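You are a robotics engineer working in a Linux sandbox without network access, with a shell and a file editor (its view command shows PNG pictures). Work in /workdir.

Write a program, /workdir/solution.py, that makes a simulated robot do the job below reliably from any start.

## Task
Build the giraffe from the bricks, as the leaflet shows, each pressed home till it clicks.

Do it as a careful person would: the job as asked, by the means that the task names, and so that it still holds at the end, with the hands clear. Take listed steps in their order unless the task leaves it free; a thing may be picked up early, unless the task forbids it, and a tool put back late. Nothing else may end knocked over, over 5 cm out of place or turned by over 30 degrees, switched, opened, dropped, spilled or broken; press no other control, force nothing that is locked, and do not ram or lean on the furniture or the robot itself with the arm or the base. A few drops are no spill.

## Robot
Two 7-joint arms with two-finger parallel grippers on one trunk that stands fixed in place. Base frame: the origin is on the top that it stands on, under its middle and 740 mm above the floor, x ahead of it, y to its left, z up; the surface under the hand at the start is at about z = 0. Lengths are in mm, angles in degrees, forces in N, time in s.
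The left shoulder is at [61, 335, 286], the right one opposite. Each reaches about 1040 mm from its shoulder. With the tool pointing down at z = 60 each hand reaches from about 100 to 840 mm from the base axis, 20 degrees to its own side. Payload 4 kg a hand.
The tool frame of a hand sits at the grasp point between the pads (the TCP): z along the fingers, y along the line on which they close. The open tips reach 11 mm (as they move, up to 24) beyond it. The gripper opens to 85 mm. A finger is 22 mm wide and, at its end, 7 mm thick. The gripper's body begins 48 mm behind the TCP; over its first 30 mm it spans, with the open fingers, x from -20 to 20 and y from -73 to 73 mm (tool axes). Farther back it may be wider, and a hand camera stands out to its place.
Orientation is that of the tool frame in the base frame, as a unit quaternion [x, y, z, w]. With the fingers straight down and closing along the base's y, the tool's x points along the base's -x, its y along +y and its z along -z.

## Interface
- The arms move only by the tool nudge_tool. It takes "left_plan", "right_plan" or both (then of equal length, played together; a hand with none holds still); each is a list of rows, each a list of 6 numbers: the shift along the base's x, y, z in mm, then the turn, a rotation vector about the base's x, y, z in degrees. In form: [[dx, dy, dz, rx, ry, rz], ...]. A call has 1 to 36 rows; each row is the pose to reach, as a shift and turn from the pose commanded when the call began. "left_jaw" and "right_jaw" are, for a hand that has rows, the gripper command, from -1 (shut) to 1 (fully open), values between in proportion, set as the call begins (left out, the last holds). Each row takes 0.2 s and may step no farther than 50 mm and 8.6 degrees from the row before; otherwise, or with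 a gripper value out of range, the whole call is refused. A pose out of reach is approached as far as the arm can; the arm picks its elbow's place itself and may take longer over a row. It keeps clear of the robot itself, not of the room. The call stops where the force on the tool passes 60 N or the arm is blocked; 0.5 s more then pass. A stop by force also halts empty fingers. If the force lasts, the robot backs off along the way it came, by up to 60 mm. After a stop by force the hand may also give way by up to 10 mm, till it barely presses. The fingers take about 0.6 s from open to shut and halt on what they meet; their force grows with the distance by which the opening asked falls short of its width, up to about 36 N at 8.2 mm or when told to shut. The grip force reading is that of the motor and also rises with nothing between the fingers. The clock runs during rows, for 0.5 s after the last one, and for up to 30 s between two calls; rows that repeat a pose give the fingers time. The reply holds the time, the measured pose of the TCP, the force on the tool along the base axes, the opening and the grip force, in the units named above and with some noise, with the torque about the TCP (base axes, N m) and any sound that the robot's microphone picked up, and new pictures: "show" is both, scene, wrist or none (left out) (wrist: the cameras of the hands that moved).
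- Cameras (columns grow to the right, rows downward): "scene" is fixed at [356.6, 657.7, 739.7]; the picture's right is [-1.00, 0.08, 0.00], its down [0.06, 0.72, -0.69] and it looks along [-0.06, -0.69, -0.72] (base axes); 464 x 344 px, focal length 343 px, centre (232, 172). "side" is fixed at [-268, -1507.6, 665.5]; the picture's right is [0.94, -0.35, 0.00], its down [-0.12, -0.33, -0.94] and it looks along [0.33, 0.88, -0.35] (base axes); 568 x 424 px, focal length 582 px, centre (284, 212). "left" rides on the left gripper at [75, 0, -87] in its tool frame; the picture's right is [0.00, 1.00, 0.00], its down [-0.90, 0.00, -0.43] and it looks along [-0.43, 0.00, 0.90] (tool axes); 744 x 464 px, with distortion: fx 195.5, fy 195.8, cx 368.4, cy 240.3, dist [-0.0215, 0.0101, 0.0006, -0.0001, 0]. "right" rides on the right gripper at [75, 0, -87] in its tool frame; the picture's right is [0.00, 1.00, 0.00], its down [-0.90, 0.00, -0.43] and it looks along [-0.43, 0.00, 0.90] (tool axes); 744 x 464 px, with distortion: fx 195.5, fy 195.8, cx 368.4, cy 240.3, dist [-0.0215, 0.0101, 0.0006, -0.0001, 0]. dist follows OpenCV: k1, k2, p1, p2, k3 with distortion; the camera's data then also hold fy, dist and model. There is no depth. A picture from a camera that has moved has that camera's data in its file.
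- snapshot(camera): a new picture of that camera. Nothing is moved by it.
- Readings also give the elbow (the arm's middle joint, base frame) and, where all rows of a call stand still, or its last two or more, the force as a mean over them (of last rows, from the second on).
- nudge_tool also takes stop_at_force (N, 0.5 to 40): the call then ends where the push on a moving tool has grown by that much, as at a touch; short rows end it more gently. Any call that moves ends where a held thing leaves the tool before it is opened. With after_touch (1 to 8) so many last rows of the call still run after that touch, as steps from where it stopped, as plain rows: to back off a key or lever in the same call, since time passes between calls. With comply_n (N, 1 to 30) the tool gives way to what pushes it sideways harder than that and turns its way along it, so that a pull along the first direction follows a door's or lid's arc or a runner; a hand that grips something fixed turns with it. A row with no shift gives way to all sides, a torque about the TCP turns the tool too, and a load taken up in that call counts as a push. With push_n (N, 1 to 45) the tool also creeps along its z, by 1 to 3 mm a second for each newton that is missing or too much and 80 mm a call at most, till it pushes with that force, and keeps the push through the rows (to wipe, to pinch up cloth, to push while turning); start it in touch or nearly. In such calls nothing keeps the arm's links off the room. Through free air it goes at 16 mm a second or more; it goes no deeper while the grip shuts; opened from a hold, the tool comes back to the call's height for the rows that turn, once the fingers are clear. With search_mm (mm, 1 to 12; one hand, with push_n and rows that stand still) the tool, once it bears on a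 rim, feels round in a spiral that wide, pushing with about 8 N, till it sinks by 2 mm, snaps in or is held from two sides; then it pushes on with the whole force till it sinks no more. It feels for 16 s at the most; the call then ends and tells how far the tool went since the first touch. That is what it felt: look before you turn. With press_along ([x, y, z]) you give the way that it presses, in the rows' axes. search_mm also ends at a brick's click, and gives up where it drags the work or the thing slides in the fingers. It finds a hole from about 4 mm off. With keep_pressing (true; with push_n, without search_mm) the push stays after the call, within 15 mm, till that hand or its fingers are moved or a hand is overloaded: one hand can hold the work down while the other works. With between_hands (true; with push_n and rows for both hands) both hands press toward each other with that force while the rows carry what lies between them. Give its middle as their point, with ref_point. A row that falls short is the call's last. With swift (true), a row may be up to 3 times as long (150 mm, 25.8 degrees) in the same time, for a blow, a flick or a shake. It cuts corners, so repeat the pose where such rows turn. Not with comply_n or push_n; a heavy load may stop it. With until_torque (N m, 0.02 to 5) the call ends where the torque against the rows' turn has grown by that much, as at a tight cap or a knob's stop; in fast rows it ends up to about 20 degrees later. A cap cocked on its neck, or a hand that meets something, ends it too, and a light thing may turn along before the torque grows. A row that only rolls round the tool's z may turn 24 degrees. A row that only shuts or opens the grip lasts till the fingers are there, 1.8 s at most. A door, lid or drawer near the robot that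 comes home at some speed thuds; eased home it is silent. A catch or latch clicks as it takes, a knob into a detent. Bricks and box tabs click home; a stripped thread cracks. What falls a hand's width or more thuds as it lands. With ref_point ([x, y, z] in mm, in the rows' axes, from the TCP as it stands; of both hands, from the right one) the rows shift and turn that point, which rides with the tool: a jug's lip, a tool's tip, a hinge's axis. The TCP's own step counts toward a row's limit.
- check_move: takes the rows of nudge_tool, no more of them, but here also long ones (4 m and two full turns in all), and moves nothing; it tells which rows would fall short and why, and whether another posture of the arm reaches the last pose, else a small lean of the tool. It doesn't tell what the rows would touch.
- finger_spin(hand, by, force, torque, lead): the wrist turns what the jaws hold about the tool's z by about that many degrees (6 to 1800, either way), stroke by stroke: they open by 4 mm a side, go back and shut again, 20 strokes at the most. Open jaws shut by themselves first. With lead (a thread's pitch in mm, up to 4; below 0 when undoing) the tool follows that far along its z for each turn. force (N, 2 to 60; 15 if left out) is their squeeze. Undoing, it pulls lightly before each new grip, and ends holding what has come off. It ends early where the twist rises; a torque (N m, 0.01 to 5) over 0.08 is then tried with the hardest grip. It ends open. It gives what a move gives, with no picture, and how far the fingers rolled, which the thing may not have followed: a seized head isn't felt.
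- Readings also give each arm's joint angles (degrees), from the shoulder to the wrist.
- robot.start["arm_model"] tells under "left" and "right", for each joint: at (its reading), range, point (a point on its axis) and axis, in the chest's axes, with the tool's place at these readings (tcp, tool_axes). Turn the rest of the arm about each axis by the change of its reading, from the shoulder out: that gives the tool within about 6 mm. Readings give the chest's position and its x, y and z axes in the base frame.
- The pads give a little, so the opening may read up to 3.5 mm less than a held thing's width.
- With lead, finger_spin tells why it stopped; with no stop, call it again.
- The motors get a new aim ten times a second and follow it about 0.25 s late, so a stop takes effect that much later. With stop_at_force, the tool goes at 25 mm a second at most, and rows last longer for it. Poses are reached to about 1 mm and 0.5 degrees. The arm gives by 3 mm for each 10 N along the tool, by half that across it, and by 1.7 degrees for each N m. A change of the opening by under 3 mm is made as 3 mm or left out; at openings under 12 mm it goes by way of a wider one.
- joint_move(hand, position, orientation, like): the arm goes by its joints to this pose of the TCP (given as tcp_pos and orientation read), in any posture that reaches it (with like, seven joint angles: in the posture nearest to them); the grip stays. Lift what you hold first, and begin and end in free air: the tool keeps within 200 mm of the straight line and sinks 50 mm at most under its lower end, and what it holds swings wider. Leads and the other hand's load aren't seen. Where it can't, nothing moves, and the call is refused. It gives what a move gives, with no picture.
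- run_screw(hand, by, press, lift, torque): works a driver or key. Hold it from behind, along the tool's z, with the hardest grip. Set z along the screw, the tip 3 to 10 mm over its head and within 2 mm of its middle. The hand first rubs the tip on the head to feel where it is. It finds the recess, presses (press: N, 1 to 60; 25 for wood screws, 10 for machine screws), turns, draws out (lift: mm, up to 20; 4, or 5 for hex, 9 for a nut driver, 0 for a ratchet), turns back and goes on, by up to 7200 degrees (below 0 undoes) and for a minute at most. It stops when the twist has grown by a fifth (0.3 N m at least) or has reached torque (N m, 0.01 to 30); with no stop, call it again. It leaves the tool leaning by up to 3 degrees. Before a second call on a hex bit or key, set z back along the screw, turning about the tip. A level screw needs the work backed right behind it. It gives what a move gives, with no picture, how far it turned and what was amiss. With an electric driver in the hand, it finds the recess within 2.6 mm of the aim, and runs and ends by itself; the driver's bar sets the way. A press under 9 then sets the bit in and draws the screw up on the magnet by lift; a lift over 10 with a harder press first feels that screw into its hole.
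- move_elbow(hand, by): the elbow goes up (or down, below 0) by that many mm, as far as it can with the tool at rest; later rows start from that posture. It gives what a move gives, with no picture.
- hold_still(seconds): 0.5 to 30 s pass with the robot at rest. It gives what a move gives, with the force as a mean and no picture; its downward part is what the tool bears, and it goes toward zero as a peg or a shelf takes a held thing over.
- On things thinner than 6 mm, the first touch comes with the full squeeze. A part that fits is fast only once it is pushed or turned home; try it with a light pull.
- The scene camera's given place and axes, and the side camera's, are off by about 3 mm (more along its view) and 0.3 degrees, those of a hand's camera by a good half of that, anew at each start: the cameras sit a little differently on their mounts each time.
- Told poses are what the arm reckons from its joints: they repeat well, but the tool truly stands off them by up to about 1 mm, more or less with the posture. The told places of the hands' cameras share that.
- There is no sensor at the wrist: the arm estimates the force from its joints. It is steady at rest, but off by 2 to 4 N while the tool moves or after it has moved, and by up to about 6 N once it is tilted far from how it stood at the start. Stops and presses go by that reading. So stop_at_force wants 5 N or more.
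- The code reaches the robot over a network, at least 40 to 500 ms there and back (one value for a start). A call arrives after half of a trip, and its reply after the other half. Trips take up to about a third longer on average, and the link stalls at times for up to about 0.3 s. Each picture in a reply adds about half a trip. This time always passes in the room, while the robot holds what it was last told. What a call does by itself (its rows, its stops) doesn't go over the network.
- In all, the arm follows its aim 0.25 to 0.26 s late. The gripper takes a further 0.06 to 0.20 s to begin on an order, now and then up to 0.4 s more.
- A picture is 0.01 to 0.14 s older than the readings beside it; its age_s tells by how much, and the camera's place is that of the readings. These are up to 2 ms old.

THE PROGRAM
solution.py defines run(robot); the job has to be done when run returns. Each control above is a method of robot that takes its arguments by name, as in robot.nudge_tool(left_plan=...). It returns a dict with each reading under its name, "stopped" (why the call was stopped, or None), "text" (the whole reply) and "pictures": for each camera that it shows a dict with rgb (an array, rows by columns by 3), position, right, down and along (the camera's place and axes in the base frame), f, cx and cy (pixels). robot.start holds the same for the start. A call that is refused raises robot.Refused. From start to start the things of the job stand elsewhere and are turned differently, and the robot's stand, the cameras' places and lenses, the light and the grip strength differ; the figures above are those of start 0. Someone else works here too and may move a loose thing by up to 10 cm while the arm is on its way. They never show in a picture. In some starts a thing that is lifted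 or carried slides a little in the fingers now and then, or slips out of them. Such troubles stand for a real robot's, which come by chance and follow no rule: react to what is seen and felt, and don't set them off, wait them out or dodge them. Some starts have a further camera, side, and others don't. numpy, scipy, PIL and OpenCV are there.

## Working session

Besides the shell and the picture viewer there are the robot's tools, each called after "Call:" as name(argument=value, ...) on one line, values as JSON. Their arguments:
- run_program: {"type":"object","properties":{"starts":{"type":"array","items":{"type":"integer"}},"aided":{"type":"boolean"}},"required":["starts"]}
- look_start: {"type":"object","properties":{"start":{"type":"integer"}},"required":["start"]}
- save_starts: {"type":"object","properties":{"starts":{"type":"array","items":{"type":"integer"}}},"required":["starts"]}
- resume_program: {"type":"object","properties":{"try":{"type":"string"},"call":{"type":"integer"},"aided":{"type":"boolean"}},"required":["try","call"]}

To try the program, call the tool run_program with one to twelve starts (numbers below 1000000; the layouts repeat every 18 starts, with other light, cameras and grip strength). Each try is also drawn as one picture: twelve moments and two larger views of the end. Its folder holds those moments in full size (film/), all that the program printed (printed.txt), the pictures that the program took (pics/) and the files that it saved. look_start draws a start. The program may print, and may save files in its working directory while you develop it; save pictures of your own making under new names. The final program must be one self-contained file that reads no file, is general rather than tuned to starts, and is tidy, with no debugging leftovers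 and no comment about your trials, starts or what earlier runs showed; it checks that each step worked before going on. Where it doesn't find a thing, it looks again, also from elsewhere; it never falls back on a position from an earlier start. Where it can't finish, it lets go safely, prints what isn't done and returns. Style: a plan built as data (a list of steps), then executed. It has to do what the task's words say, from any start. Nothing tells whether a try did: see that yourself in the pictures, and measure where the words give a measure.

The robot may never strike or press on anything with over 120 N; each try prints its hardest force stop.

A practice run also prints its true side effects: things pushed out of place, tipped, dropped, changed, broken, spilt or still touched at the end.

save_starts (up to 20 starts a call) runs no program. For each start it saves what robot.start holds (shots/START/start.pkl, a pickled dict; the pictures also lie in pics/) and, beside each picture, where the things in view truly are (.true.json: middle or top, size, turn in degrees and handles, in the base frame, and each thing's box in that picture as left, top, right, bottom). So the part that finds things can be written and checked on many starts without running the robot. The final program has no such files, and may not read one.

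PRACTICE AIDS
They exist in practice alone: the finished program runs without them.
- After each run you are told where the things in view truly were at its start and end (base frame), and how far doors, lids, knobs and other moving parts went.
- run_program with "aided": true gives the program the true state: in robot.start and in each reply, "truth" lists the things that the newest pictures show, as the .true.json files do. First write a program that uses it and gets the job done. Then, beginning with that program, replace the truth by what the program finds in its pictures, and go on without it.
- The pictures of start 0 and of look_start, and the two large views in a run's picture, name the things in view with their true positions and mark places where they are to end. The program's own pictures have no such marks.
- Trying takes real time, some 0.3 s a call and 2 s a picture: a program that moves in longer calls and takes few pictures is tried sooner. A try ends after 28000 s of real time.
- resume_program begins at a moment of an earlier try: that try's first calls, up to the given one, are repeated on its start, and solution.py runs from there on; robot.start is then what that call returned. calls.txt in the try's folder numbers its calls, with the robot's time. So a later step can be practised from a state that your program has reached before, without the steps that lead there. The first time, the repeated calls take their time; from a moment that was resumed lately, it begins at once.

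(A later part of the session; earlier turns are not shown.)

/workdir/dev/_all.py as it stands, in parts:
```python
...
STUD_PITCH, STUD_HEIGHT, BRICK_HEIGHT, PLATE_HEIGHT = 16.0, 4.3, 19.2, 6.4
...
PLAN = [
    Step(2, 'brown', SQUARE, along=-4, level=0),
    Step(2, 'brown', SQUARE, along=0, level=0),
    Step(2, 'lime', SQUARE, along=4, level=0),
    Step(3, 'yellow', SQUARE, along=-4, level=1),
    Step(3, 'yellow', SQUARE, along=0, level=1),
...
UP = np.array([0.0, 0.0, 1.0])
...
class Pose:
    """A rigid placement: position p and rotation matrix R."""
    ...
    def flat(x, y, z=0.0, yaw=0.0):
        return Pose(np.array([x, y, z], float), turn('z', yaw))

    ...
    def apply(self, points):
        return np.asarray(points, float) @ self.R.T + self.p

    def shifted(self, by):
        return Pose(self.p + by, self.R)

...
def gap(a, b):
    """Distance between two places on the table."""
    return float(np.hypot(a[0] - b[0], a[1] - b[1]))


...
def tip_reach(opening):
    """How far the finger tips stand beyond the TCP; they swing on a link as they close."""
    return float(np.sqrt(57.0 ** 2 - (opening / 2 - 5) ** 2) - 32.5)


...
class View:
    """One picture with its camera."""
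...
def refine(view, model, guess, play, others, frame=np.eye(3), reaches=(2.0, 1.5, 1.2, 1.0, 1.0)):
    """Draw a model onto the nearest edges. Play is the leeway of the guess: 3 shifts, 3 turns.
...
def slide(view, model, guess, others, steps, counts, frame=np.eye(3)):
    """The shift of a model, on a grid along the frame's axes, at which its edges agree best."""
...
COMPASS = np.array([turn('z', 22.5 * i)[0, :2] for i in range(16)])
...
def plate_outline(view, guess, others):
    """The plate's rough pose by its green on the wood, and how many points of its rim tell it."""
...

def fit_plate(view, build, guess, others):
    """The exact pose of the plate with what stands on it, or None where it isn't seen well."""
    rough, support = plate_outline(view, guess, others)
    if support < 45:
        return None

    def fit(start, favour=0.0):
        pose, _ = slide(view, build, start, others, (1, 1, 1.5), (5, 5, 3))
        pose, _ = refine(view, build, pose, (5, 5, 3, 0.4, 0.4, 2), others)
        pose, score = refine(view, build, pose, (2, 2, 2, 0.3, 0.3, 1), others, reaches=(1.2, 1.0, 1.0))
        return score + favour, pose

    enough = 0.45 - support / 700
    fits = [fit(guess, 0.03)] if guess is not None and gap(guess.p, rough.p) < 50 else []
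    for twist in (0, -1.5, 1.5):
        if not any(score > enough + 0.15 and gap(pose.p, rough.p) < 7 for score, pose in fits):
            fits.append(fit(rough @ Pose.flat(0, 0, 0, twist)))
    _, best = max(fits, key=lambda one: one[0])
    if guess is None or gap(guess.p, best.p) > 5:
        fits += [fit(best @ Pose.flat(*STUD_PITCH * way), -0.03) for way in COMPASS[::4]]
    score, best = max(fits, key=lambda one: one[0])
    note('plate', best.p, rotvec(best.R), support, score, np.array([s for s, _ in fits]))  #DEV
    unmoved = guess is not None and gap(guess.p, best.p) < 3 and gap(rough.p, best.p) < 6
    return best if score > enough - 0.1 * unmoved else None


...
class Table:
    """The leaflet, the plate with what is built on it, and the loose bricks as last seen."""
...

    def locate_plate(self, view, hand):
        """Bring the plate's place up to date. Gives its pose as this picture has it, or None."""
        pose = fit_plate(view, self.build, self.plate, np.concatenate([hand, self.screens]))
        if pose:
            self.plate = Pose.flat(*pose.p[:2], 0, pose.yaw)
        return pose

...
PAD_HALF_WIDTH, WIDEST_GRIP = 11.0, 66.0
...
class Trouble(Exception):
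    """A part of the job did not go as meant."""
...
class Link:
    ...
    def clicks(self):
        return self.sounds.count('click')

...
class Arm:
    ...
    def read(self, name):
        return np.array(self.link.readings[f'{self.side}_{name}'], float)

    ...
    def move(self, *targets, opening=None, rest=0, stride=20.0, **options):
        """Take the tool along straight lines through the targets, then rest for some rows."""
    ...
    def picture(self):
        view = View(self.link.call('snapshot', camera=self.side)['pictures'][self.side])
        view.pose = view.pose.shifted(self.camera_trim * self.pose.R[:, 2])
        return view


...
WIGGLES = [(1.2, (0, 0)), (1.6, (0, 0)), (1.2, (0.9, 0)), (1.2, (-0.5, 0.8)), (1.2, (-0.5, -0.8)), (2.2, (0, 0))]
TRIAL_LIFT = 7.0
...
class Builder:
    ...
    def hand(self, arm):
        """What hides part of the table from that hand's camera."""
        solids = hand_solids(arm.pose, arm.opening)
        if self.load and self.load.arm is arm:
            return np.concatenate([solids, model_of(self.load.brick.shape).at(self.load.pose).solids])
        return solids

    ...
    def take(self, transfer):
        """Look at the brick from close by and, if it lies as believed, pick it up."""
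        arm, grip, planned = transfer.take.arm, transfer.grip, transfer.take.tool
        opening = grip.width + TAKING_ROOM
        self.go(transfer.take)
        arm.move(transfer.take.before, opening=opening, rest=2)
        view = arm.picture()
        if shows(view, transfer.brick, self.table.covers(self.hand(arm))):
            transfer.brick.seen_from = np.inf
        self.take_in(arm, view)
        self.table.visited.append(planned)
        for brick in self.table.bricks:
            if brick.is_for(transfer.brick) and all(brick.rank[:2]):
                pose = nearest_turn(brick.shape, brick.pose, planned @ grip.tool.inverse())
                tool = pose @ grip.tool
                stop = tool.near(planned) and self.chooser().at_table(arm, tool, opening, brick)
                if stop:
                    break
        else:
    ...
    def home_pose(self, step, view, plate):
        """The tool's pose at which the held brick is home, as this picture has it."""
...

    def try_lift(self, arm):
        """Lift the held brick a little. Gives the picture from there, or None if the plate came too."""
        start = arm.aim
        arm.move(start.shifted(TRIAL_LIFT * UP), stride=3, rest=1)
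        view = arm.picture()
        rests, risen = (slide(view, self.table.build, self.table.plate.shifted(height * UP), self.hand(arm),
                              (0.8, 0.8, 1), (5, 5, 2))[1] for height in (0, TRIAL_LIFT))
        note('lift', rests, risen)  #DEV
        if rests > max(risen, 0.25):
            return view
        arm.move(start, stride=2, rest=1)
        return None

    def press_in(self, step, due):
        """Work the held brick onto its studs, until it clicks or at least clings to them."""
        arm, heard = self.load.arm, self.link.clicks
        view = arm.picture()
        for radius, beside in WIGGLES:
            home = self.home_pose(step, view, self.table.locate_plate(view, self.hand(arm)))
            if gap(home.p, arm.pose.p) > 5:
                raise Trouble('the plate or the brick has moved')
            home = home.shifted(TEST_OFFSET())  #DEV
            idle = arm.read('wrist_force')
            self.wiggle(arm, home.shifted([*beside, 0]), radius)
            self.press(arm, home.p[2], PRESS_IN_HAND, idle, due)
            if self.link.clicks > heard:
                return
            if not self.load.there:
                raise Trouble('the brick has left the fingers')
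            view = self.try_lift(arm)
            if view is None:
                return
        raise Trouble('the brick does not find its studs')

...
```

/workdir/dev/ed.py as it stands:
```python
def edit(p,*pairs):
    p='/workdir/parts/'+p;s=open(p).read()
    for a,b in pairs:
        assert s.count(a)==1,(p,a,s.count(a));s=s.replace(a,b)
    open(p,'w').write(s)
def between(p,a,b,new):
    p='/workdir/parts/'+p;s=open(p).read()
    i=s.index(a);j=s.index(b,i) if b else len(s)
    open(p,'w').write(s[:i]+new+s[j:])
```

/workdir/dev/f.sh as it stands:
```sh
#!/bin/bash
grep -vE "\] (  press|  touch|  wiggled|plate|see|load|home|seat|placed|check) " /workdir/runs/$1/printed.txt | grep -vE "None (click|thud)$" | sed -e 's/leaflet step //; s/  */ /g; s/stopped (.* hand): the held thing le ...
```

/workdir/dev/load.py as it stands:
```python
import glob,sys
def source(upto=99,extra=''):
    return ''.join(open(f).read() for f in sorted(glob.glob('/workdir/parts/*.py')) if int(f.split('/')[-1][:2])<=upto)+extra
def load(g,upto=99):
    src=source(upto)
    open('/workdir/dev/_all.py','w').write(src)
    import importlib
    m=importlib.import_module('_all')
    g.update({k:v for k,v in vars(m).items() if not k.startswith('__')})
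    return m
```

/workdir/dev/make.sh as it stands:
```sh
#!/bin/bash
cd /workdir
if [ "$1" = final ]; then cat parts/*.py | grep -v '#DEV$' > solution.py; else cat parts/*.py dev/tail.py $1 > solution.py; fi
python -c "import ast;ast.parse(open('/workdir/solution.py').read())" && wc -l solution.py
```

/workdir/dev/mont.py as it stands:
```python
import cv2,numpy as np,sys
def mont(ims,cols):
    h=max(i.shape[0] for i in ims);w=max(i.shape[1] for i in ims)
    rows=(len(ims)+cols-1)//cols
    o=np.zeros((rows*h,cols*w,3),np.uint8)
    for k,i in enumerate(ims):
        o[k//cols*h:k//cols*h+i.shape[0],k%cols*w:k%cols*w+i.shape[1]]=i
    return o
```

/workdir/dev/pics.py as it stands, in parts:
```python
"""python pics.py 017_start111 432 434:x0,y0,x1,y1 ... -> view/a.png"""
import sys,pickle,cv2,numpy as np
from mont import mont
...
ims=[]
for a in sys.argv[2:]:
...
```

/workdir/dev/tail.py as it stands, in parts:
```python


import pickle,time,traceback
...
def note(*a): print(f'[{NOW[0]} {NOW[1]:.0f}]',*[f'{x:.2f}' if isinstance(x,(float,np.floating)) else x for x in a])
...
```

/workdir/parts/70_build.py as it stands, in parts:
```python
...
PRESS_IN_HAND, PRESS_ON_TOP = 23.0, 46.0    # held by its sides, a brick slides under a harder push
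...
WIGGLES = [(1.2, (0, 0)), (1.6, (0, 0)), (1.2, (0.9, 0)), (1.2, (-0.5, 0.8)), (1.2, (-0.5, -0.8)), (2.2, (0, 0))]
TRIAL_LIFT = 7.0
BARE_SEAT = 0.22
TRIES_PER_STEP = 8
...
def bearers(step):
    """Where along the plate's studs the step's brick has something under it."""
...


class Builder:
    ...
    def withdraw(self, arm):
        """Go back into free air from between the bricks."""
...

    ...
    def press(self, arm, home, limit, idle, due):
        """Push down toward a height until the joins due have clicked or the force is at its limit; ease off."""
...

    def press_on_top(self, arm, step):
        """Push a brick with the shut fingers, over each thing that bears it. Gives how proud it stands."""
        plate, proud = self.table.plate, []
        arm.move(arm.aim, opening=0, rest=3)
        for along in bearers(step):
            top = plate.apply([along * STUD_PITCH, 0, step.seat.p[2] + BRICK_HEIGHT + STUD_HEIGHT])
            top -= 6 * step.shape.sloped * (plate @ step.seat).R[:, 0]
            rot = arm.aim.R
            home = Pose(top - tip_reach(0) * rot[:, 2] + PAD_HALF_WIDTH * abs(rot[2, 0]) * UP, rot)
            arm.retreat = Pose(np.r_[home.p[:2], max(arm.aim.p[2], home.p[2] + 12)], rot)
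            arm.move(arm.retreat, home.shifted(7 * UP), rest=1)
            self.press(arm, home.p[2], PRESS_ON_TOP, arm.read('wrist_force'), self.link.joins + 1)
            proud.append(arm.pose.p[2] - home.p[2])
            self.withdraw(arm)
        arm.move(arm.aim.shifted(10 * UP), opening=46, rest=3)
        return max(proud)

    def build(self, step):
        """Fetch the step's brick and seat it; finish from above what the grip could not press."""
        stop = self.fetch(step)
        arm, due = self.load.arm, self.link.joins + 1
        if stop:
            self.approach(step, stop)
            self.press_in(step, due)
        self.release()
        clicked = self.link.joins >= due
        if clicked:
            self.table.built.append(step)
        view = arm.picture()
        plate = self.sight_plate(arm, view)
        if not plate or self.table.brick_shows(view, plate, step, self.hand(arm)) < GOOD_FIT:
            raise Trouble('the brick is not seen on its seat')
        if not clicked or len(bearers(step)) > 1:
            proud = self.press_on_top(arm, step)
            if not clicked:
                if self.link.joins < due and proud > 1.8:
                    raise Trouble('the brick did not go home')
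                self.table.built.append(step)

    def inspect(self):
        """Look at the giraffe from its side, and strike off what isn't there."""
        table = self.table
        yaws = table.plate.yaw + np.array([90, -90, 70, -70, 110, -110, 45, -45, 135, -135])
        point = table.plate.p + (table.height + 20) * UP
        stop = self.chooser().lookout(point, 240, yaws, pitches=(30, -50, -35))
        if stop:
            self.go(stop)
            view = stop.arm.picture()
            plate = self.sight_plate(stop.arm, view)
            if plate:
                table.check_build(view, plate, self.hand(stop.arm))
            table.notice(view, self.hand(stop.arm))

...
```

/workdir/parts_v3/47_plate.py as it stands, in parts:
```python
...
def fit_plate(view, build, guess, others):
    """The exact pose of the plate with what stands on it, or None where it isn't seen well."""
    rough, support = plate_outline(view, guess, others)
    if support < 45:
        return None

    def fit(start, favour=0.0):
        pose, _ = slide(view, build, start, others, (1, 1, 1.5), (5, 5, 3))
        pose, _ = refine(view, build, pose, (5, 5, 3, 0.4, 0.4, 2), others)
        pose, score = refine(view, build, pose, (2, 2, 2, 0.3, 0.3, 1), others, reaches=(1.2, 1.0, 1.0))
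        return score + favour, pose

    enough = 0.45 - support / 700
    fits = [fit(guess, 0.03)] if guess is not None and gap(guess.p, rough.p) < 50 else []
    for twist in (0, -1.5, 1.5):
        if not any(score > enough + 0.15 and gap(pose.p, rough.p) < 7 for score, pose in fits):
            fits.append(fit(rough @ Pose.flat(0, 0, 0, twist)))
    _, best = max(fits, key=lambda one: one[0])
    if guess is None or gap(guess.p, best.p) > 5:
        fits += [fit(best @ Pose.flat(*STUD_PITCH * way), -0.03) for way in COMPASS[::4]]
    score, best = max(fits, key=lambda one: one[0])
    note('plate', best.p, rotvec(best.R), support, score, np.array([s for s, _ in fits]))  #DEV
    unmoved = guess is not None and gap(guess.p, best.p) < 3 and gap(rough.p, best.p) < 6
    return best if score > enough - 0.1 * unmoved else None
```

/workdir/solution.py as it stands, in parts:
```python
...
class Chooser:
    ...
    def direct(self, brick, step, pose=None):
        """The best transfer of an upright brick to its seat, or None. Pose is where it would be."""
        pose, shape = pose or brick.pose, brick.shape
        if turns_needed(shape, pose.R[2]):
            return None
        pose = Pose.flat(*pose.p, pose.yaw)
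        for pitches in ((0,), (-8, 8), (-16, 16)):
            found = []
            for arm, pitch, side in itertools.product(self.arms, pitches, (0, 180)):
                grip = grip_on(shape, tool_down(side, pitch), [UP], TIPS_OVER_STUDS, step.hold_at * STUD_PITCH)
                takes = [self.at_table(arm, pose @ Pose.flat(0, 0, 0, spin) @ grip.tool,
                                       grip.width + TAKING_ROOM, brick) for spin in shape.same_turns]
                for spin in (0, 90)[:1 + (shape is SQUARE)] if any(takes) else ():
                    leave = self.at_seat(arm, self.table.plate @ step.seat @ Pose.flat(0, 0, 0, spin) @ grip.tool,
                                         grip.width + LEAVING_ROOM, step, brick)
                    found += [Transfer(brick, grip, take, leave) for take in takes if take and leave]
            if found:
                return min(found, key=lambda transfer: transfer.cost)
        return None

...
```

```bash
cd /workdir; cp -r parts parts_v4; cd dev; cat > e1.py <<'E'
from ed import *
between('47_plate.py','def fit_plate(','    enough = 0.45','''def fit_plate(view, build, guess, others):
    """The exact pose of the plate with what stands on it, or None where it isn't seen well."""
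    def fit(start, favour=0.0):
        pose, _ = slide(view, build, start, others, (1, 1, 1.5), (5, 5, 3))
        pose, _ = refine(view, build, pose, (5, 5, 3, 0.4, 0.4, 2), others)
        pose, score = refine(view, build, pose, (2, 2, 2, 0.3, 0.3, 1), others, reaches=(1.2, 1.0, 1.0))
        return score + favour, pose

    rough, support = plate_outline(view, guess, others)
    if support < 45:    # with so little of the rim in sight, the studs can only confirm the guess
        score, pose = fit(guess) if guess is not None and support > 15 else (0, None)
        note('plate hidden', support, score, pose and pose.p)  #DEV
        return pose if score > 0.42 and gap(guess.p, pose.p) < 6 else None
''')
edit('50_table.py',('''    def locate_plate(self, view, hand):
        """Bring the plate's place up to date. Gives its pose as this picture has it, or None."""
        pose = fit_plate(view, self.build, self.plate, np.concatenate([hand, self.screens]))
''','''    def locate_plate(self, view, hand, height=0.0):
        """Bring the plate's place up to date. Gives its pose as this picture has it, or None."""
        guess = self.plate and self.plate.shifted(height * UP)
        pose = fit_plate(view, self.build, guess, np.concatenate([hand, self.screens]))
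'''))
between('70_build.py','    def try_lift(','    def press_in(','''    def try_lift(self, arm):
        """Lift the held brick a little. Gives the picture from there and the plate, or None if that came too."""
        start = arm.aim
        arm.move(start.shifted(TRIAL_LIFT * UP), stride=3, rest=1)
        view = arm.picture()
        plate = self.table.locate_plate(view, self.hand(arm), TRIAL_LIFT / 2)
        note('lift', plate and plate.p[2])  #DEV
        if plate and plate.p[2] < TRIAL_LIFT / 2:
            return view, plate
        arm.move(start, stride=2, rest=1)
        return None

''')
edit('70_build.py',('''        view = arm.picture()
        for radius, beside in WIGGLES:
            home = self.home_pose(step, view, self.table.locate_plate(view, self.hand(arm)))
''','''        view = arm.picture()
        sight = view, self.table.locate_plate(view, self.hand(arm))
        for radius, beside in WIGGLES:
            home = self.home_pose(step, *sight)
'''),('''            view = self.try_lift(arm)
            if view is None:
''','''            sight = self.try_lift(arm)
            if sight is None:
'''))
E
python e1.py; cat > liftev.py <<'E'
from replay import *
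from _all import *
M.note=lambda *a:0
for f in sorted(glob.glob('lift_*.pkl')):
    for d in pickle.load(open(f,'rb')):
        T=Table([np.zeros(3)+[0,335,0],np.array([0,-335,0.])]);T.built=[PLAN[i] for i in d['built']]
        prev=Pose(*d['prev']);flat=Pose(*d['flat'])
        for fake in (0,1):
            v=View(d['pic']);sh=(1 if d['rest'] else -1)*fake*7*UP
            v.pose=Pose(*d['cam']).shifted(sh);hand=d['hand'].copy();hand[...,3]+=hand[...,:3]@sh
            truth='rests' if d['rest']!=bool(fake) else 'RISEN'
            out=[]
            for dx,dy,dw in [(0,0,0),(2.5,-1.5,0.7),(-3,3,-1.5),(6,1,2)]:
                T.plate=flat@Pose.flat(dx,dy,0,dw)
                p=T.locate_plate(v,hand,3.5);out.append(None if p is None else (p.p-prev.p).round(1).tolist())
            print(f,len(T.built),truth,out)
E
OMP_NUM_THREADS=1 python liftev.py
```

```text
lift_18_118.pkl 1 RISEN [[0.3, 0.1, 6.6], [0.3, 0.1, 6.6], [0.2, 0.1, 6.6], [-15.4, -3.1, 6.6]]
lift_18_118.pkl 1 rests [[0.3, 0.1, -0.4], [0.3, 0.1, -0.4], [0.2, 0.1, -0.5], [-15.4, -3.1, -0.4]]
lift_18_118.pkl 7 rests [[0.0, 0.0, 0.2], [0.0, 0.0, 0.2], [0.0, 0.0, 0.2], [0.1, -0.1, 0.3]]
lift_18_118.pkl 7 RISEN [[0.0, 0.0, 7.2], [0.0, 0.0, 7.2], [0.0, 0.0, 7.2], [0.2, -0.1, 7.4]]
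lift_18_118.pkl 9 rests [[-0.0, -0.2, -0.0], [-0.0, -0.2, -0.0], [-0.0, -0.2, -0.0], [-0.0, -0.2, -0.0]]
lift_18_118.pkl 9 RISEN [[-0.0, -0.2, 7.0], [-0.0, -0.2, 7.0], [-0.0, -0.2, 7.0], [-0.0, -0.2, 7.0]]
lift_18_124.pkl 14 rests [[-0.0, -0.2, 0.2], [0.0, -0.1, 0.1], [0.2, -0.1, 0.2], [-0.5, 0.0, 0.1]]
lift_18_124.pkl 14 RISEN [[-0.0, -0.2, 7.2], [-0.0, -0.1, 7.1], [0.2, -0.1, 7.2], [-0.5, 0.0, 7.2]]
lift_18_125.pkl 1 rests [[-0.0, 0.0, 0.3], [-0.0, 0.0, 0.3], [-0.1, -0.1, 0.2], [-0.0, 0.0, 0.3]]
lift_18_125.pkl 1 RISEN [[-0.0, 0.0, 7.3], [-0.0, 0.1, 7.3], [-0.0, 0.0, 7.3], [-1.3, -0.9, 5.6]]
lift_18_125.pkl 11 rests [[-0.1, 0.1, 0.2], [-0.1, 0.1, 0.2], [-0.1, 0.1, 0.3], [-0.2, -0.4, -0.0]]
lift_18_125.pkl 11 RISEN [[-0.1, 0.1, 7.2], [-0.1, 0.1, 7.2], [-0.1, 0.1, 7.2], [-0.1, 0.2, 7.1]]
lift_18_125.pkl 12 rests [[-0.1, -0.2, 0.5], [-0.2, -0.2, 0.5], [-0.1, -0.2, 0.6], [-0.2, -0.5, 1.0]]
lift_18_125.pkl 12 RISEN [[-0.1, -0.2, 7.5], [-0.2, -0.2, 7.6], [-0.0, -0.2, 7.5], [-0.1, -0.5, 7.8]]
```

```bash
cd /workdir/dev; cat > t40.py <<'E'
from replay import *
from _all import *
M.note=print
d=pickle.load(open('lift_18_118.pkl','rb'))[0]
T=Table([np.zeros(3)+[0,335,0],np.array([0,-335,0.])]);T.built=[PLAN[i] for i in d['built']]
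flat=Pose(*d['flat']);v=View(d['pic']);v.pose=Pose(*d['cam'])
np.set_printoptions(precision=2)
for dx,dy,dw in [(0,0,0),(6,1,2)]:
    T.plate=flat@Pose.flat(dx,dy,0,dw)
    print(flat.p,plate_outline(v,T.plate,d['hand'])[0].p)
    T.locate_plate(v,d['hand'],3.5)
E
OMP_NUM_THREADS=1 python t40.py; python pics.py 018_start118 54 58
```

```text
[420.43 -55.52   0.  ] [424.09 -51.87   0.  ]
plate [420.72 -55.42   6.59] [-0.08 -0.06 11.52] 59.33797073364258 0.8363234424187806 [0.84]
[420.43 -55.52   0.  ] [428.11 -53.33   0.  ]
plate [405.04 -58.62   6.62] [-0.16 -0.01 11.52] 59.56589126586914 0.6178324014932882 [0.53 0.26 0.17 0.51 0.62 0.37 0.62 0.46]
```

View /workdir/view/a.png

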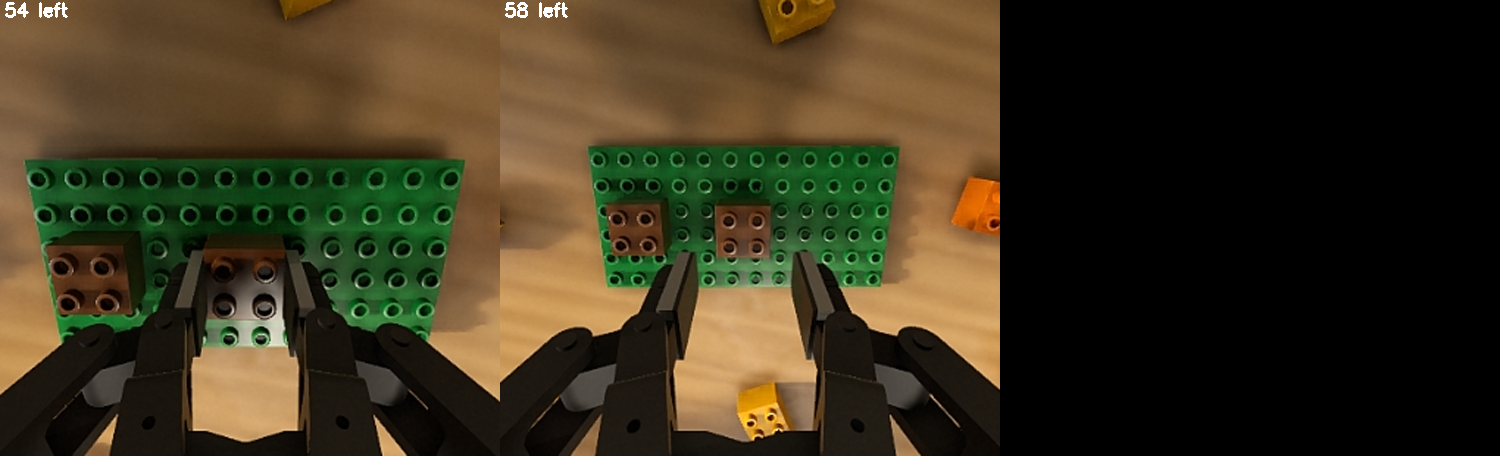

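```bash
cd /workdir/dev; cat > e2.py <<'E'
from ed import *
edit('47_plate.py',('''        fits += [fit(best @ Pose.flat(*STUD_PITCH * way), -0.03) for way in COMPASS[::4]]
''','''        fits += [fit(best)] + [fit(best @ Pose.flat(*STUD_PITCH * way), -0.03) for way in COMPASS[::4]]
'''))
between('70_build.py','    def press_on_top(','    def build(','''    def push(self, arm, point):
        """Push on a point with the lower edge of the shut fingers. Gives how much higher it was met."""
        rot = arm.aim.R
        edge = 7 * np.clip(-rot[2, 0] / 0.05, -1, 1) * rot[:, 0] * [1, 1, 0]
        home = Pose(point - edge - tip_reach(0) * rot[:, 2] + PAD_HALF_WIDTH * abs(rot[2, 0]) * UP, rot)
        arm.retreat = Pose(np.r_[home.p[:2], max(arm.aim.p[2], home.p[2] + 12)], rot)
        arm.move(arm.retreat, home.shifted(7 * UP), rest=1)
        self.press(arm, home.p[2], PRESS_ON_TOP, arm.read('wrist_force'), self.link.joins + 1)
        proud = arm.pose.p[2] - home.p[2]
        self.withdraw(arm)
        return proud

    def press_on_top(self, arm, step, due):
        """Push a brick over each thing that bears it, and round there till it clicks. True if it is home."""
        seat = self.table.plate @ step.seat
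        arm.move(arm.aim, opening=0, rest=3)
        for x, y in PUSHES:
            points = [((along - step.along) * STUD_PITCH - 6 * step.shape.sloped + x * (1 - step.shape.sloped / 2),
                       y, BRICK_HEIGHT + STUD_HEIGHT) for along in bearers(step)]
            proud = max([self.push(arm, point) for point in seat.apply(points)])
            note('pushed', x, y, proud, self.link.joins - due)  #DEV
            if self.link.joins >= due or proud > 2.5:
                break
        arm.move(arm.aim.shifted(10 * UP), opening=46, rest=3)
        return self.link.joins >= due or proud < 1

''')
between('70_build.py','        if not clicked or len(bearers','    def inspect(','''        if not clicked:
            if not self.press_on_top(arm, step, due):
                raise Trouble('the brick did not go home')
            self.table.built.append(step)
        elif len(bearers(step)) > 1:
            self.press_on_top(arm, step, due)

''')
edit('70_build.py',('TRIAL_LIFT = 7.0\n','PUSHES = [(0, 0), (5, 0), (-5, 0), (0, 5), (0, -5)]     # try by try, beside the middle of the studs\nTRIAL_LIFT = 7.0\n'))
E
python e2.py; OMP_NUM_THREADS=1 python t40.py; grep -n "def tip_reach" -A6 ../parts/*.py; cat x_off.py; cd ..; grep -h "] placed" runs/018*/printed.txt | awk '{print}' | head -30
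```

```text
[420.43 -55.52   0.  ] [424.09 -51.87   0.  ]
plate [420.72 -55.42   6.59] [-0.08 -0.06 11.52] 59.33797073364258 0.8363234424187806 [0.84]
[420.43 -55.52   0.  ] [428.11 -53.33   0.  ]
plate [420.72 -55.42   6.56] [-0.04 -0.08 11.53] 59.56589126586914 0.8071506936918563 [0.53 0.26 0.17 0.51 0.81 0.62 0.37 0.62 0.46]
../parts/20_kin.py:18:def tip_reach(opening):
../parts/20_kin.py-19-    """How far the finger tips stand beyond the TCP; they swing on a link as they close."""
../parts/20_kin.py-20-    return float(np.sqrt(57.0 ** 2 - (opening / 2 - 5) ** 2) - 32.5)
../parts/20_kin.py-21-
../parts/20_kin.py-22-
../parts/20_kin.py-23-def finger_balls(opening):
../parts/20_kin.py-24-    y, z = opening / 2, tip_reach(opening)

_r=np.random.default_rng(5)
def TEST_OFFSET():
    a=_r.uniform(0,6.28);o=1.1*np.array([np.cos(a),np.sin(a),0]);note('offset',o);return o
[33 85] placed [ 0.02 -0.07  0.12] 0.76 brown
[57 138] placed [ 0.11 -0.09  0.38] 0.63 brown
[84 188] placed [ 0.41 -0.06  1.03] 0.73 lime
[107 236] placed [-0.02 -0.02  0.29] 0.76 yellow
[127 275] placed [ 0.03 -0.06 -0.08] 0.75 yellow
[147 313] placed [-0.09 -0.13  0.6 ] 0.75 lime
[168 354] placed [ 0.01 -0.05  0.01] 0.73 yellow
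[208 427] placed [-0.18 -0.04  0.44] 0.74 orange
[230 473] placed [-0.03  0.1   0.32] 0.67 yellow
[253 516] placed [ 0.18 -0.06  0.17] 0.60 yellow
[278 566] placed [-0.15 -0.07 -0.39] 0.65 orange
[302 622] placed [ 0.18 -0.02  0.23] 0.63 yellow
[327 672] placed [-0.17 -0.02 -0.25] 0.69 orange
[348 714] placed [ 0.09  0.04 -0.07] 0.68 yellow
[427 894] placed [ 0.25 -0.08 -0.52] 0.65 brown
[429 898] placed [ 0.31 -0.1  -0.47] 0.63 brown
[26 73] placed [0.17 0.04 0.01] 0.70 brown
[46 116] placed [ 0.23 -0.26 -0.44] 0.58 None
[58 155] placed [-0.34 -0.18  3.1 ] 0.68 brown
[93 228] placed [0.17 0.12 0.09] 0.76 lime
[113 268] placed [0.   0.01 0.07] 0.71 yellow
[136 312] placed [ 0.08 -0.08 -0.32] 0.71 yellow
[156 353] placed [-0.1   0.01 -0.16] 0.73 lime
[178 395] placed [ 0.01  0.05 -0.03] 0.69 yellow
[226 494] placed [-0.    0.06  0.01] 0.63 orange
[247 543] placed [0.08 0.02 0.14] 0.67 yellow
[279 613] placed [-0.16 -0.03 -0.82] 0.69 yellow
[300 652] placed [0.07 0.   0.06] 0.68 orange
[322 694] placed [0.04 0.01 0.04] 0.69 yellow
[345 740] placed [ 0.05  0.07 -0.09] 0.75 orange
```

```bash
cd /workdir; cat > dev/x_soft.py <<'E'

PRESS_IN_HAND=9.0
def PITCHES():
    k=int(NOW[0])%3
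    return [((0,), (-8, 8), (-16, 16)),((-8, 8), (-16, 16),(0,)),((-16, 16),(0,),(-8,8))][k]
E
dev/make.sh dev/x_soft.py; sed -i 's/for pitches in ((0,), (-8, 8), (-16, 16)):/for pitches in PITCHES():/' solution.py; grep -n "in PITCHES" solution.py
```

```text
2228 solution.py
1565:        for pitches in PITCHES():
```

Call:
run_program(starts=[38,39], aided=true)

```text
start 38: the program ran to its end; ended at 1143 s after 546 calls; force stops 0; side effects: none; picture: runs/019_start38/film.png
truly, at the start (base frame, mm): green base plate middle [229.0, -5.0, 5.0], turned 81.0 degrees; brown two-by-two brick middle [337.0, 104.0, 12.0], turned -117.0 degrees; brown two-by-two brick middle [322.0, 397.0, 12.0], turned 6.0 degrees; light green two-by-two brick middle [239.0, 240.0, 12.0], turned 3.0 degrees; yellow two-by-two brick middle [273.0, -165.0, 12.0], turned 40.0 degrees; yellow two-by-two brick middle [401.0, 47.0, 12.0], turned -4.0 degrees; light green two-by-two sloped brick middle [344.0, -125.0, 12.0], turned 57.0 degrees; yellow two-by-six brick middle [106.0, 177.0, 12.0], turned -162.0 degrees; yellow two-by-two sloped brick middle [148.0, -166.0, 12.0], turned -88.0 degrees; orange two-by-two brick middle [120.0, -228.0, 12.0], turned 89.0 degrees; yellow two-by-two brick middle [213.0, 368.0, 12.0], turned -147.0 degrees; orange two-by-two brick middle [404.0, -164.0, 12.0], turned -99.0 degrees; yellow two-by-two brick middle [214.0, -271.0, 12.0], turned -98.0 degrees; orange two-by-two brick middle [84.0, 60.0, 12.0], turned 11.0 degrees; yellow two-by-four brick middle [298.0, -247.0, 12.0], turned -56.0 degrees; brown two-by-two sloped brick middle [278.0, 136.0, 12.0], turned -115.0 degrees
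truly, at the end (base frame, mm): green base plate middle [235.0, 0.0, 5.0], turned 81.0 degrees; brown two-by-two brick middle [225.0, -63.0, 18.0], turned 171.0 degrees; brown two-by-two brick middle [235.0, 0.0, 18.0], turned -99.0 degrees; light green two-by-two brick middle [244.0, 64.0, 18.0], turned -9.0 degrees; yellow two-by-two brick middle [235.0, 0.0, 37.0], turned 81.0 degrees; yellow two-by-two brick middle [225.0, -63.0, 37.0], turned -9.0 degrees; light green two-by-two sloped brick middle [244.0, 64.0, 37.0], turned 82.0 degrees; yellow two-by-six brick middle [230.0, -31.0, 57.0], turned -99.0 degrees; yellow two-by-two sloped brick middle [226.0, -63.0, 76.0], turned -99.0 degrees; orange two-by-two brick middle [235.0, 0.0, 95.0], turned 81.0 degrees; yellow two-by-two brick middle [236.0, 0.0, 114.0], turned -99.0 degrees; orange two-by-two brick middle [230.0, -31.0, 76.0], turned -99.0 degrees; yellow two-by-two brick middle [235.0, 0.0, 76.0], turned -99.0 degrees; orange two-by-two brick middle [236.0, 1.0, 133.0], turned -8.0 degrees; yellow two-by-four brick middle [238.0, 16.0, 152.0], turned -98.0 degrees; brown two-by-two sloped brick middle [236.0, 1.0, 172.0], turned 82.0 degrees

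start 39: the program ran to its end; ended at 612 s after 301 calls; force stops 0; side effects: none; picture: runs/019_start39/film.png
truly, at the start (base frame, mm): green base plate middle [252.0, 42.0, 5.0], turned 92.0 degrees; brown two-by-two brick middle [57.0, 85.0, 12.0], turned 19.0 degrees; brown two-by-two brick middle [174.0, 199.0, 12.0], turned 163.0 degrees; light green two-by-two brick middle [427.0, 269.0, 12.0], turned 30.0 degrees; yellow two-by-two brick middle [149.0, 74.0, 12.0], turned -178.0 degrees; yellow two-by-two brick middle [183.0, 418.0, 12.0], turned 179.0 degrees; light green two-by-two sloped brick middle [132.0, -268.0, 12.0], turned 135.0 degrees; yellow two-by-six brick middle [368.0, 87.0, 12.0], turned -43.0 degrees; yellow two-by-two sloped brick middle [335.0, 186.0, 12.0], turned -101.0 degrees; orange two-by-two brick middle [305.0, -115.0, 12.0], turned 125.0 degrees; yellow two-by-two brick middle [245.0, 373.0, 12.0], turned -167.0 degrees; orange two-by-two brick middle [263.0, -219.0, 12.0], turned -118.0 degrees; yellow two-by-two brick middle [469.0, -237.0, 12.0], turned 32.0 degrees; orange two-by-two brick middle [325.0, 402.0, 12.0], turned 127.0 degrees; yellow two-by-four brick middle [213.0, -156.0, 12.0], turned -175.0 degrees; brown two-by-two sloped brick middle [359.0, -44.0, 12.0], turned 120.0 degrees
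truly, at the end (base frame, mm): green base plate middle [250.0, 46.0, 5.0], turned 93.0 degrees; brown two-by-two brick middle [250.0, 46.0, 18.0], turned 3.0 degrees; brown two-by-two brick middle [252.0, -18.0, 18.0], turned -178.0 degrees; light green two-by-two brick middle [247.0, 110.0, 18.0], turned 93.0 degrees; yellow two-by-two brick middle [253.0, -18.0, 37.0], turned -178.0 degrees; yellow two-by-two brick middle [183.0, 418.0, 12.0], turned 179.0 degrees; light green two-by-two sloped brick middle [132.0, -268.0, 12.0], turned 135.0 degrees; yellow two-by-six brick middle [368.0, 87.0, 12.0], turned -43.0 degrees; yellow two-by-two sloped brick middle [335.0, 186.0, 12.0], turned -101.0 degrees; orange two-by-two brick middle [305.0, -115.0, 12.0], turned 125.0 degrees; yellow two-by-two brick middle [245.0, 373.0, 12.0], turned -167.0 degrees; orange two-by-two brick middle [263.0, -219.0, 12.0], turned -118.0 degrees; yellow two-by-two brick middle [250.0, 46.0, 37.0], turned 92.0 degrees; orange two-by-two brick middle [325.0, 402.0, 12.0], turned 127.0 degrees; yellow two-by-four brick middle [213.0, -156.0, 12.0], turned -175.0 degrees; brown two-by-two sloped brick middle [359.0, -44.0, 12.0], turned 120.0 degrees
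```

```bash
cd /workdir; dev/f.sh 019_start39 200; echo; dev/f.sh 019_start38 150 | grep -v transfer | head -70
```

```text
[0 0] edge 260 101.82
[0 0] look_at [ 140. -100. 12.] 300 left
[4 17] look_at [180. 420. 12.] 300 left
[7 28] look_at [ 100. -500. 12.] 300 right
[13 43] transfer 2, brown 2x2 brick right [176.17 203.35 -0.06] tool z [-0.04 -0.13 -0.99] to None [ 0.01 -0.14 -0.99]
[32 81] lift 6.79
[43 100] pushed 0 0 -1.47 0
[44 101] look_at [580. 460. 12.] 280 left
[49 111] look_at [-20. 300. 12.] 280 left
[53 120] transfer 2, brown 2x2 brick right [61.24 82.52 0.1 ] tool z [ 0.09 -0.26 -0.96] to None [ 0.01 -0.28 -0.96]
[59 135] transfer 2, brown 2x2 brick right [113.9 118.05 0.08] tool z [ 0.1 -0.26 -0.96] to None [ 0.01 -0.28 -0.96]
[77 165] lift -0.17
[83 178] lift 7.34
[93 194] pushed 0 0 -2.97 -1
[98 203] pushed 5 0 -0.37 0
[99 204] transfer 2, lime 2x2 brick right [429.73 271.01 0.07] tool z [ 0. -0. -1.] to None [ 0. 0. -1.]
[117 235] lift 7.81
[129 257] pushed 0 0 0.12 0
[130 258] transfer 3, yellow 2x2 brick right [150.7 73.87 0.07] tool z [-0.14 -0. -0.99] to None [-0.14 -0.01 -0.99]
[148 287] lift 6.74
[159 306] pushed 0 0 -1.37 0
[160 307] transfer 3, yellow 2x2 brick right [ 469.33 -236.23 -0.08] tool z [-0.07 0.12 -0.99] to None [-0.14 -0.01 -0.99]
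[178 338] lift 7.25
[189 357] pushed 0 0 -1.67 0
[190 359] transfer 3, lime sloped brick right [ 134.32 -267.15 -0.14] tool z [-0.54 0.54 -0.64] to [ 96.52 183.48 0. ] [-0.54 0.54 -0.64]
3, lime sloped brick: the right hand fell short
[197 374] look_at [250.12 46.44 58.4 ] 210 right
[202 385] transfer 3, lime sloped brick right [ 133.16 -268.29 0.08] tool z [-0.55 0.53 -0.64] to [ 96.52 183.48 0. ] [-0.54 0.54 -0.64]
3, lime sloped brick: the right hand fell short
[209 401] look_at [250.41 46.02 58.4 ] 210 right
[214 412] transfer 3, lime sloped brick right [ 132.27 -269.92 -0.03] tool z [-0.55 0.54 -0.64] to [ 95.08 180. 0. ] [-0.77 0. -0.64]
3, lime sloped brick: the right hand fell short
[221 428] look_at [249.94 46.01 58.4 ] 210 right
[226 439] transfer 3, lime sloped brick right [ 134.33 -266.93 0.01] tool z [-0.56 0.52 -0.64] to [ 96.52 183.48 0. ] [-0.54 0.54 -0.64]
3, lime sloped brick: the right hand fell short
[233 454] look_at [249.91 46.14 58.4 ] 210 right
[238 465] transfer 3, lime sloped brick right [ 132.39 -268.95 -0.11] tool z [-0.55 0.54 -0.64] to [ 96.52 183.48 0. ] [-0.54 0.54 -0.64]
3, lime sloped brick: the right hand fell short
[245 480] look_at [250.03 46.06 58.4 ] 210 right
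[251 494] look_at [ 140. -260. 12.] 250 right
[253 500] transfer 3, lime sloped brick right [ 131.96 -267.14 0.07] tool z [-0.54 0.54 -0.64] to [ 95.08 180. 0. ] [-0.77 0. -0.64]
3, lime sloped brick: the right hand fell short
[259 510] look_at [249.65 47.63 58.4 ] 210 right
[264 524] look_at [ 180. -300. 12.] 250 left
[269 538] transfer 3, lime sloped brick right [ 132.4 -266.12 -0.03] tool z [-0.54 0.54 -0.64] to [ 95.08 180. 0. ] [-0.77 0. -0.64]
3, lime sloped brick: the right hand fell short
[278 561] look_at [250.29 45.72 58.4 ] 210 right
[283 572] look_at [ 180. -300. 12.] 250 left
[288 584] transfer 3, lime sloped brick right [ 131.68 -266.65 -0.08] tool z [-0.54 0.55 -0.64] to [ 95.08 180. 0. ] [-0.77 0. -0.64]
3, lime sloped brick: the right hand fell short
Not done: 3, lime sloped brick
Not done: 4, yellow 2x6 brick
Not done: 5, orange 2x2 brick
Not done: 5, yellow sloped brick
Not done: 5, yellow 2x2 brick
Not done: 6, orange 2x2 brick
Not done: 7, yellow 2x2 brick
Not done: 8, orange 2x2 brick
Not done: 9, yellow 2x4 brick
Not done: 10, brown sloped brick
[301 612] cpu 70.87
 

[0 0] edge 254 98.89
[0 0] look_at [180. -20. 12.] 300 left
[4 16] look_at [300. 500. 12.] 300 left
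[6 27] look_at [ 100. -500. 12.] 300 right
[32 85] lift 7.57
[42 104] pushed 0 0 -3.17 0
[61 144] lift 0.28
[67 158] lift 0.21
[73 171] lift 0.46
[79 184] lift 7.09
[89 202] pushed 0 0 -1.77 0
[90 204] look_at [580. 380. 12.] 280 left
[94 211] look_at [ 20. 260. 12.] 280 right
[99 223] look_at [500. 180. 12.] 280 None
[99 223] look_at [100. 620. 12.] 280 left
[104 238] look_at [500. 60. 12.] 280 None
[104 238] look_at [540. -60. 12.] 280 None
[104 238] look_at [ 660. -220. 12.] 280 left
[108 251] look_at [ 540. -140. 12.] 280 None
[108 251] look_at [ 500. -620. 12.] 280 right
[113 264] look_at [238.93 237.03 11.72] 200 right
[134 311] lift 7.36
[146 336] pushed 0 0 -2.27 0
[165 370] lift 6.55
[175 389] pushed 0 0 -0.48 0
[194 427] lift 6.67
[205 449] pushed 0 0 -1.37 0
[224 482] lift 5.57
[235 504] pushed 0 0 -2.47 0
[251 539] !! nudge_tool None pop
[254 542] lift 7.14
[268 568] pushed 0 0 -0.97 -1
[281 595] pushed 5 0 0.73 0
[300 629] lift 7.18
[310 648] pushed 0 0 0.52 0
[332 695] lift 7.87
[342 715] pushed 0 0 -0.57 0
[361 751] lift 6.50
[372 774] pushed 0 0 -1.57 0
[392 815] lift 6.54
[404 841] pushed 0 0 -1.77 0
[426 889] lift 7.64
[436 910] pushed 0 0 -0.28 0
[457 948] lift 0.26
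[463 962] lift 7.09
[474 984] pushed 0 0 -1.47 0
[497 1033] lift 5.65
[507 1055] pushed 0 0 -1.37 0
[530 1106] lift 6.14
[541 1130] pushed 0 0 -0.37 0
The giraffe is built.
[546 1143] cpu 109.02
 
```

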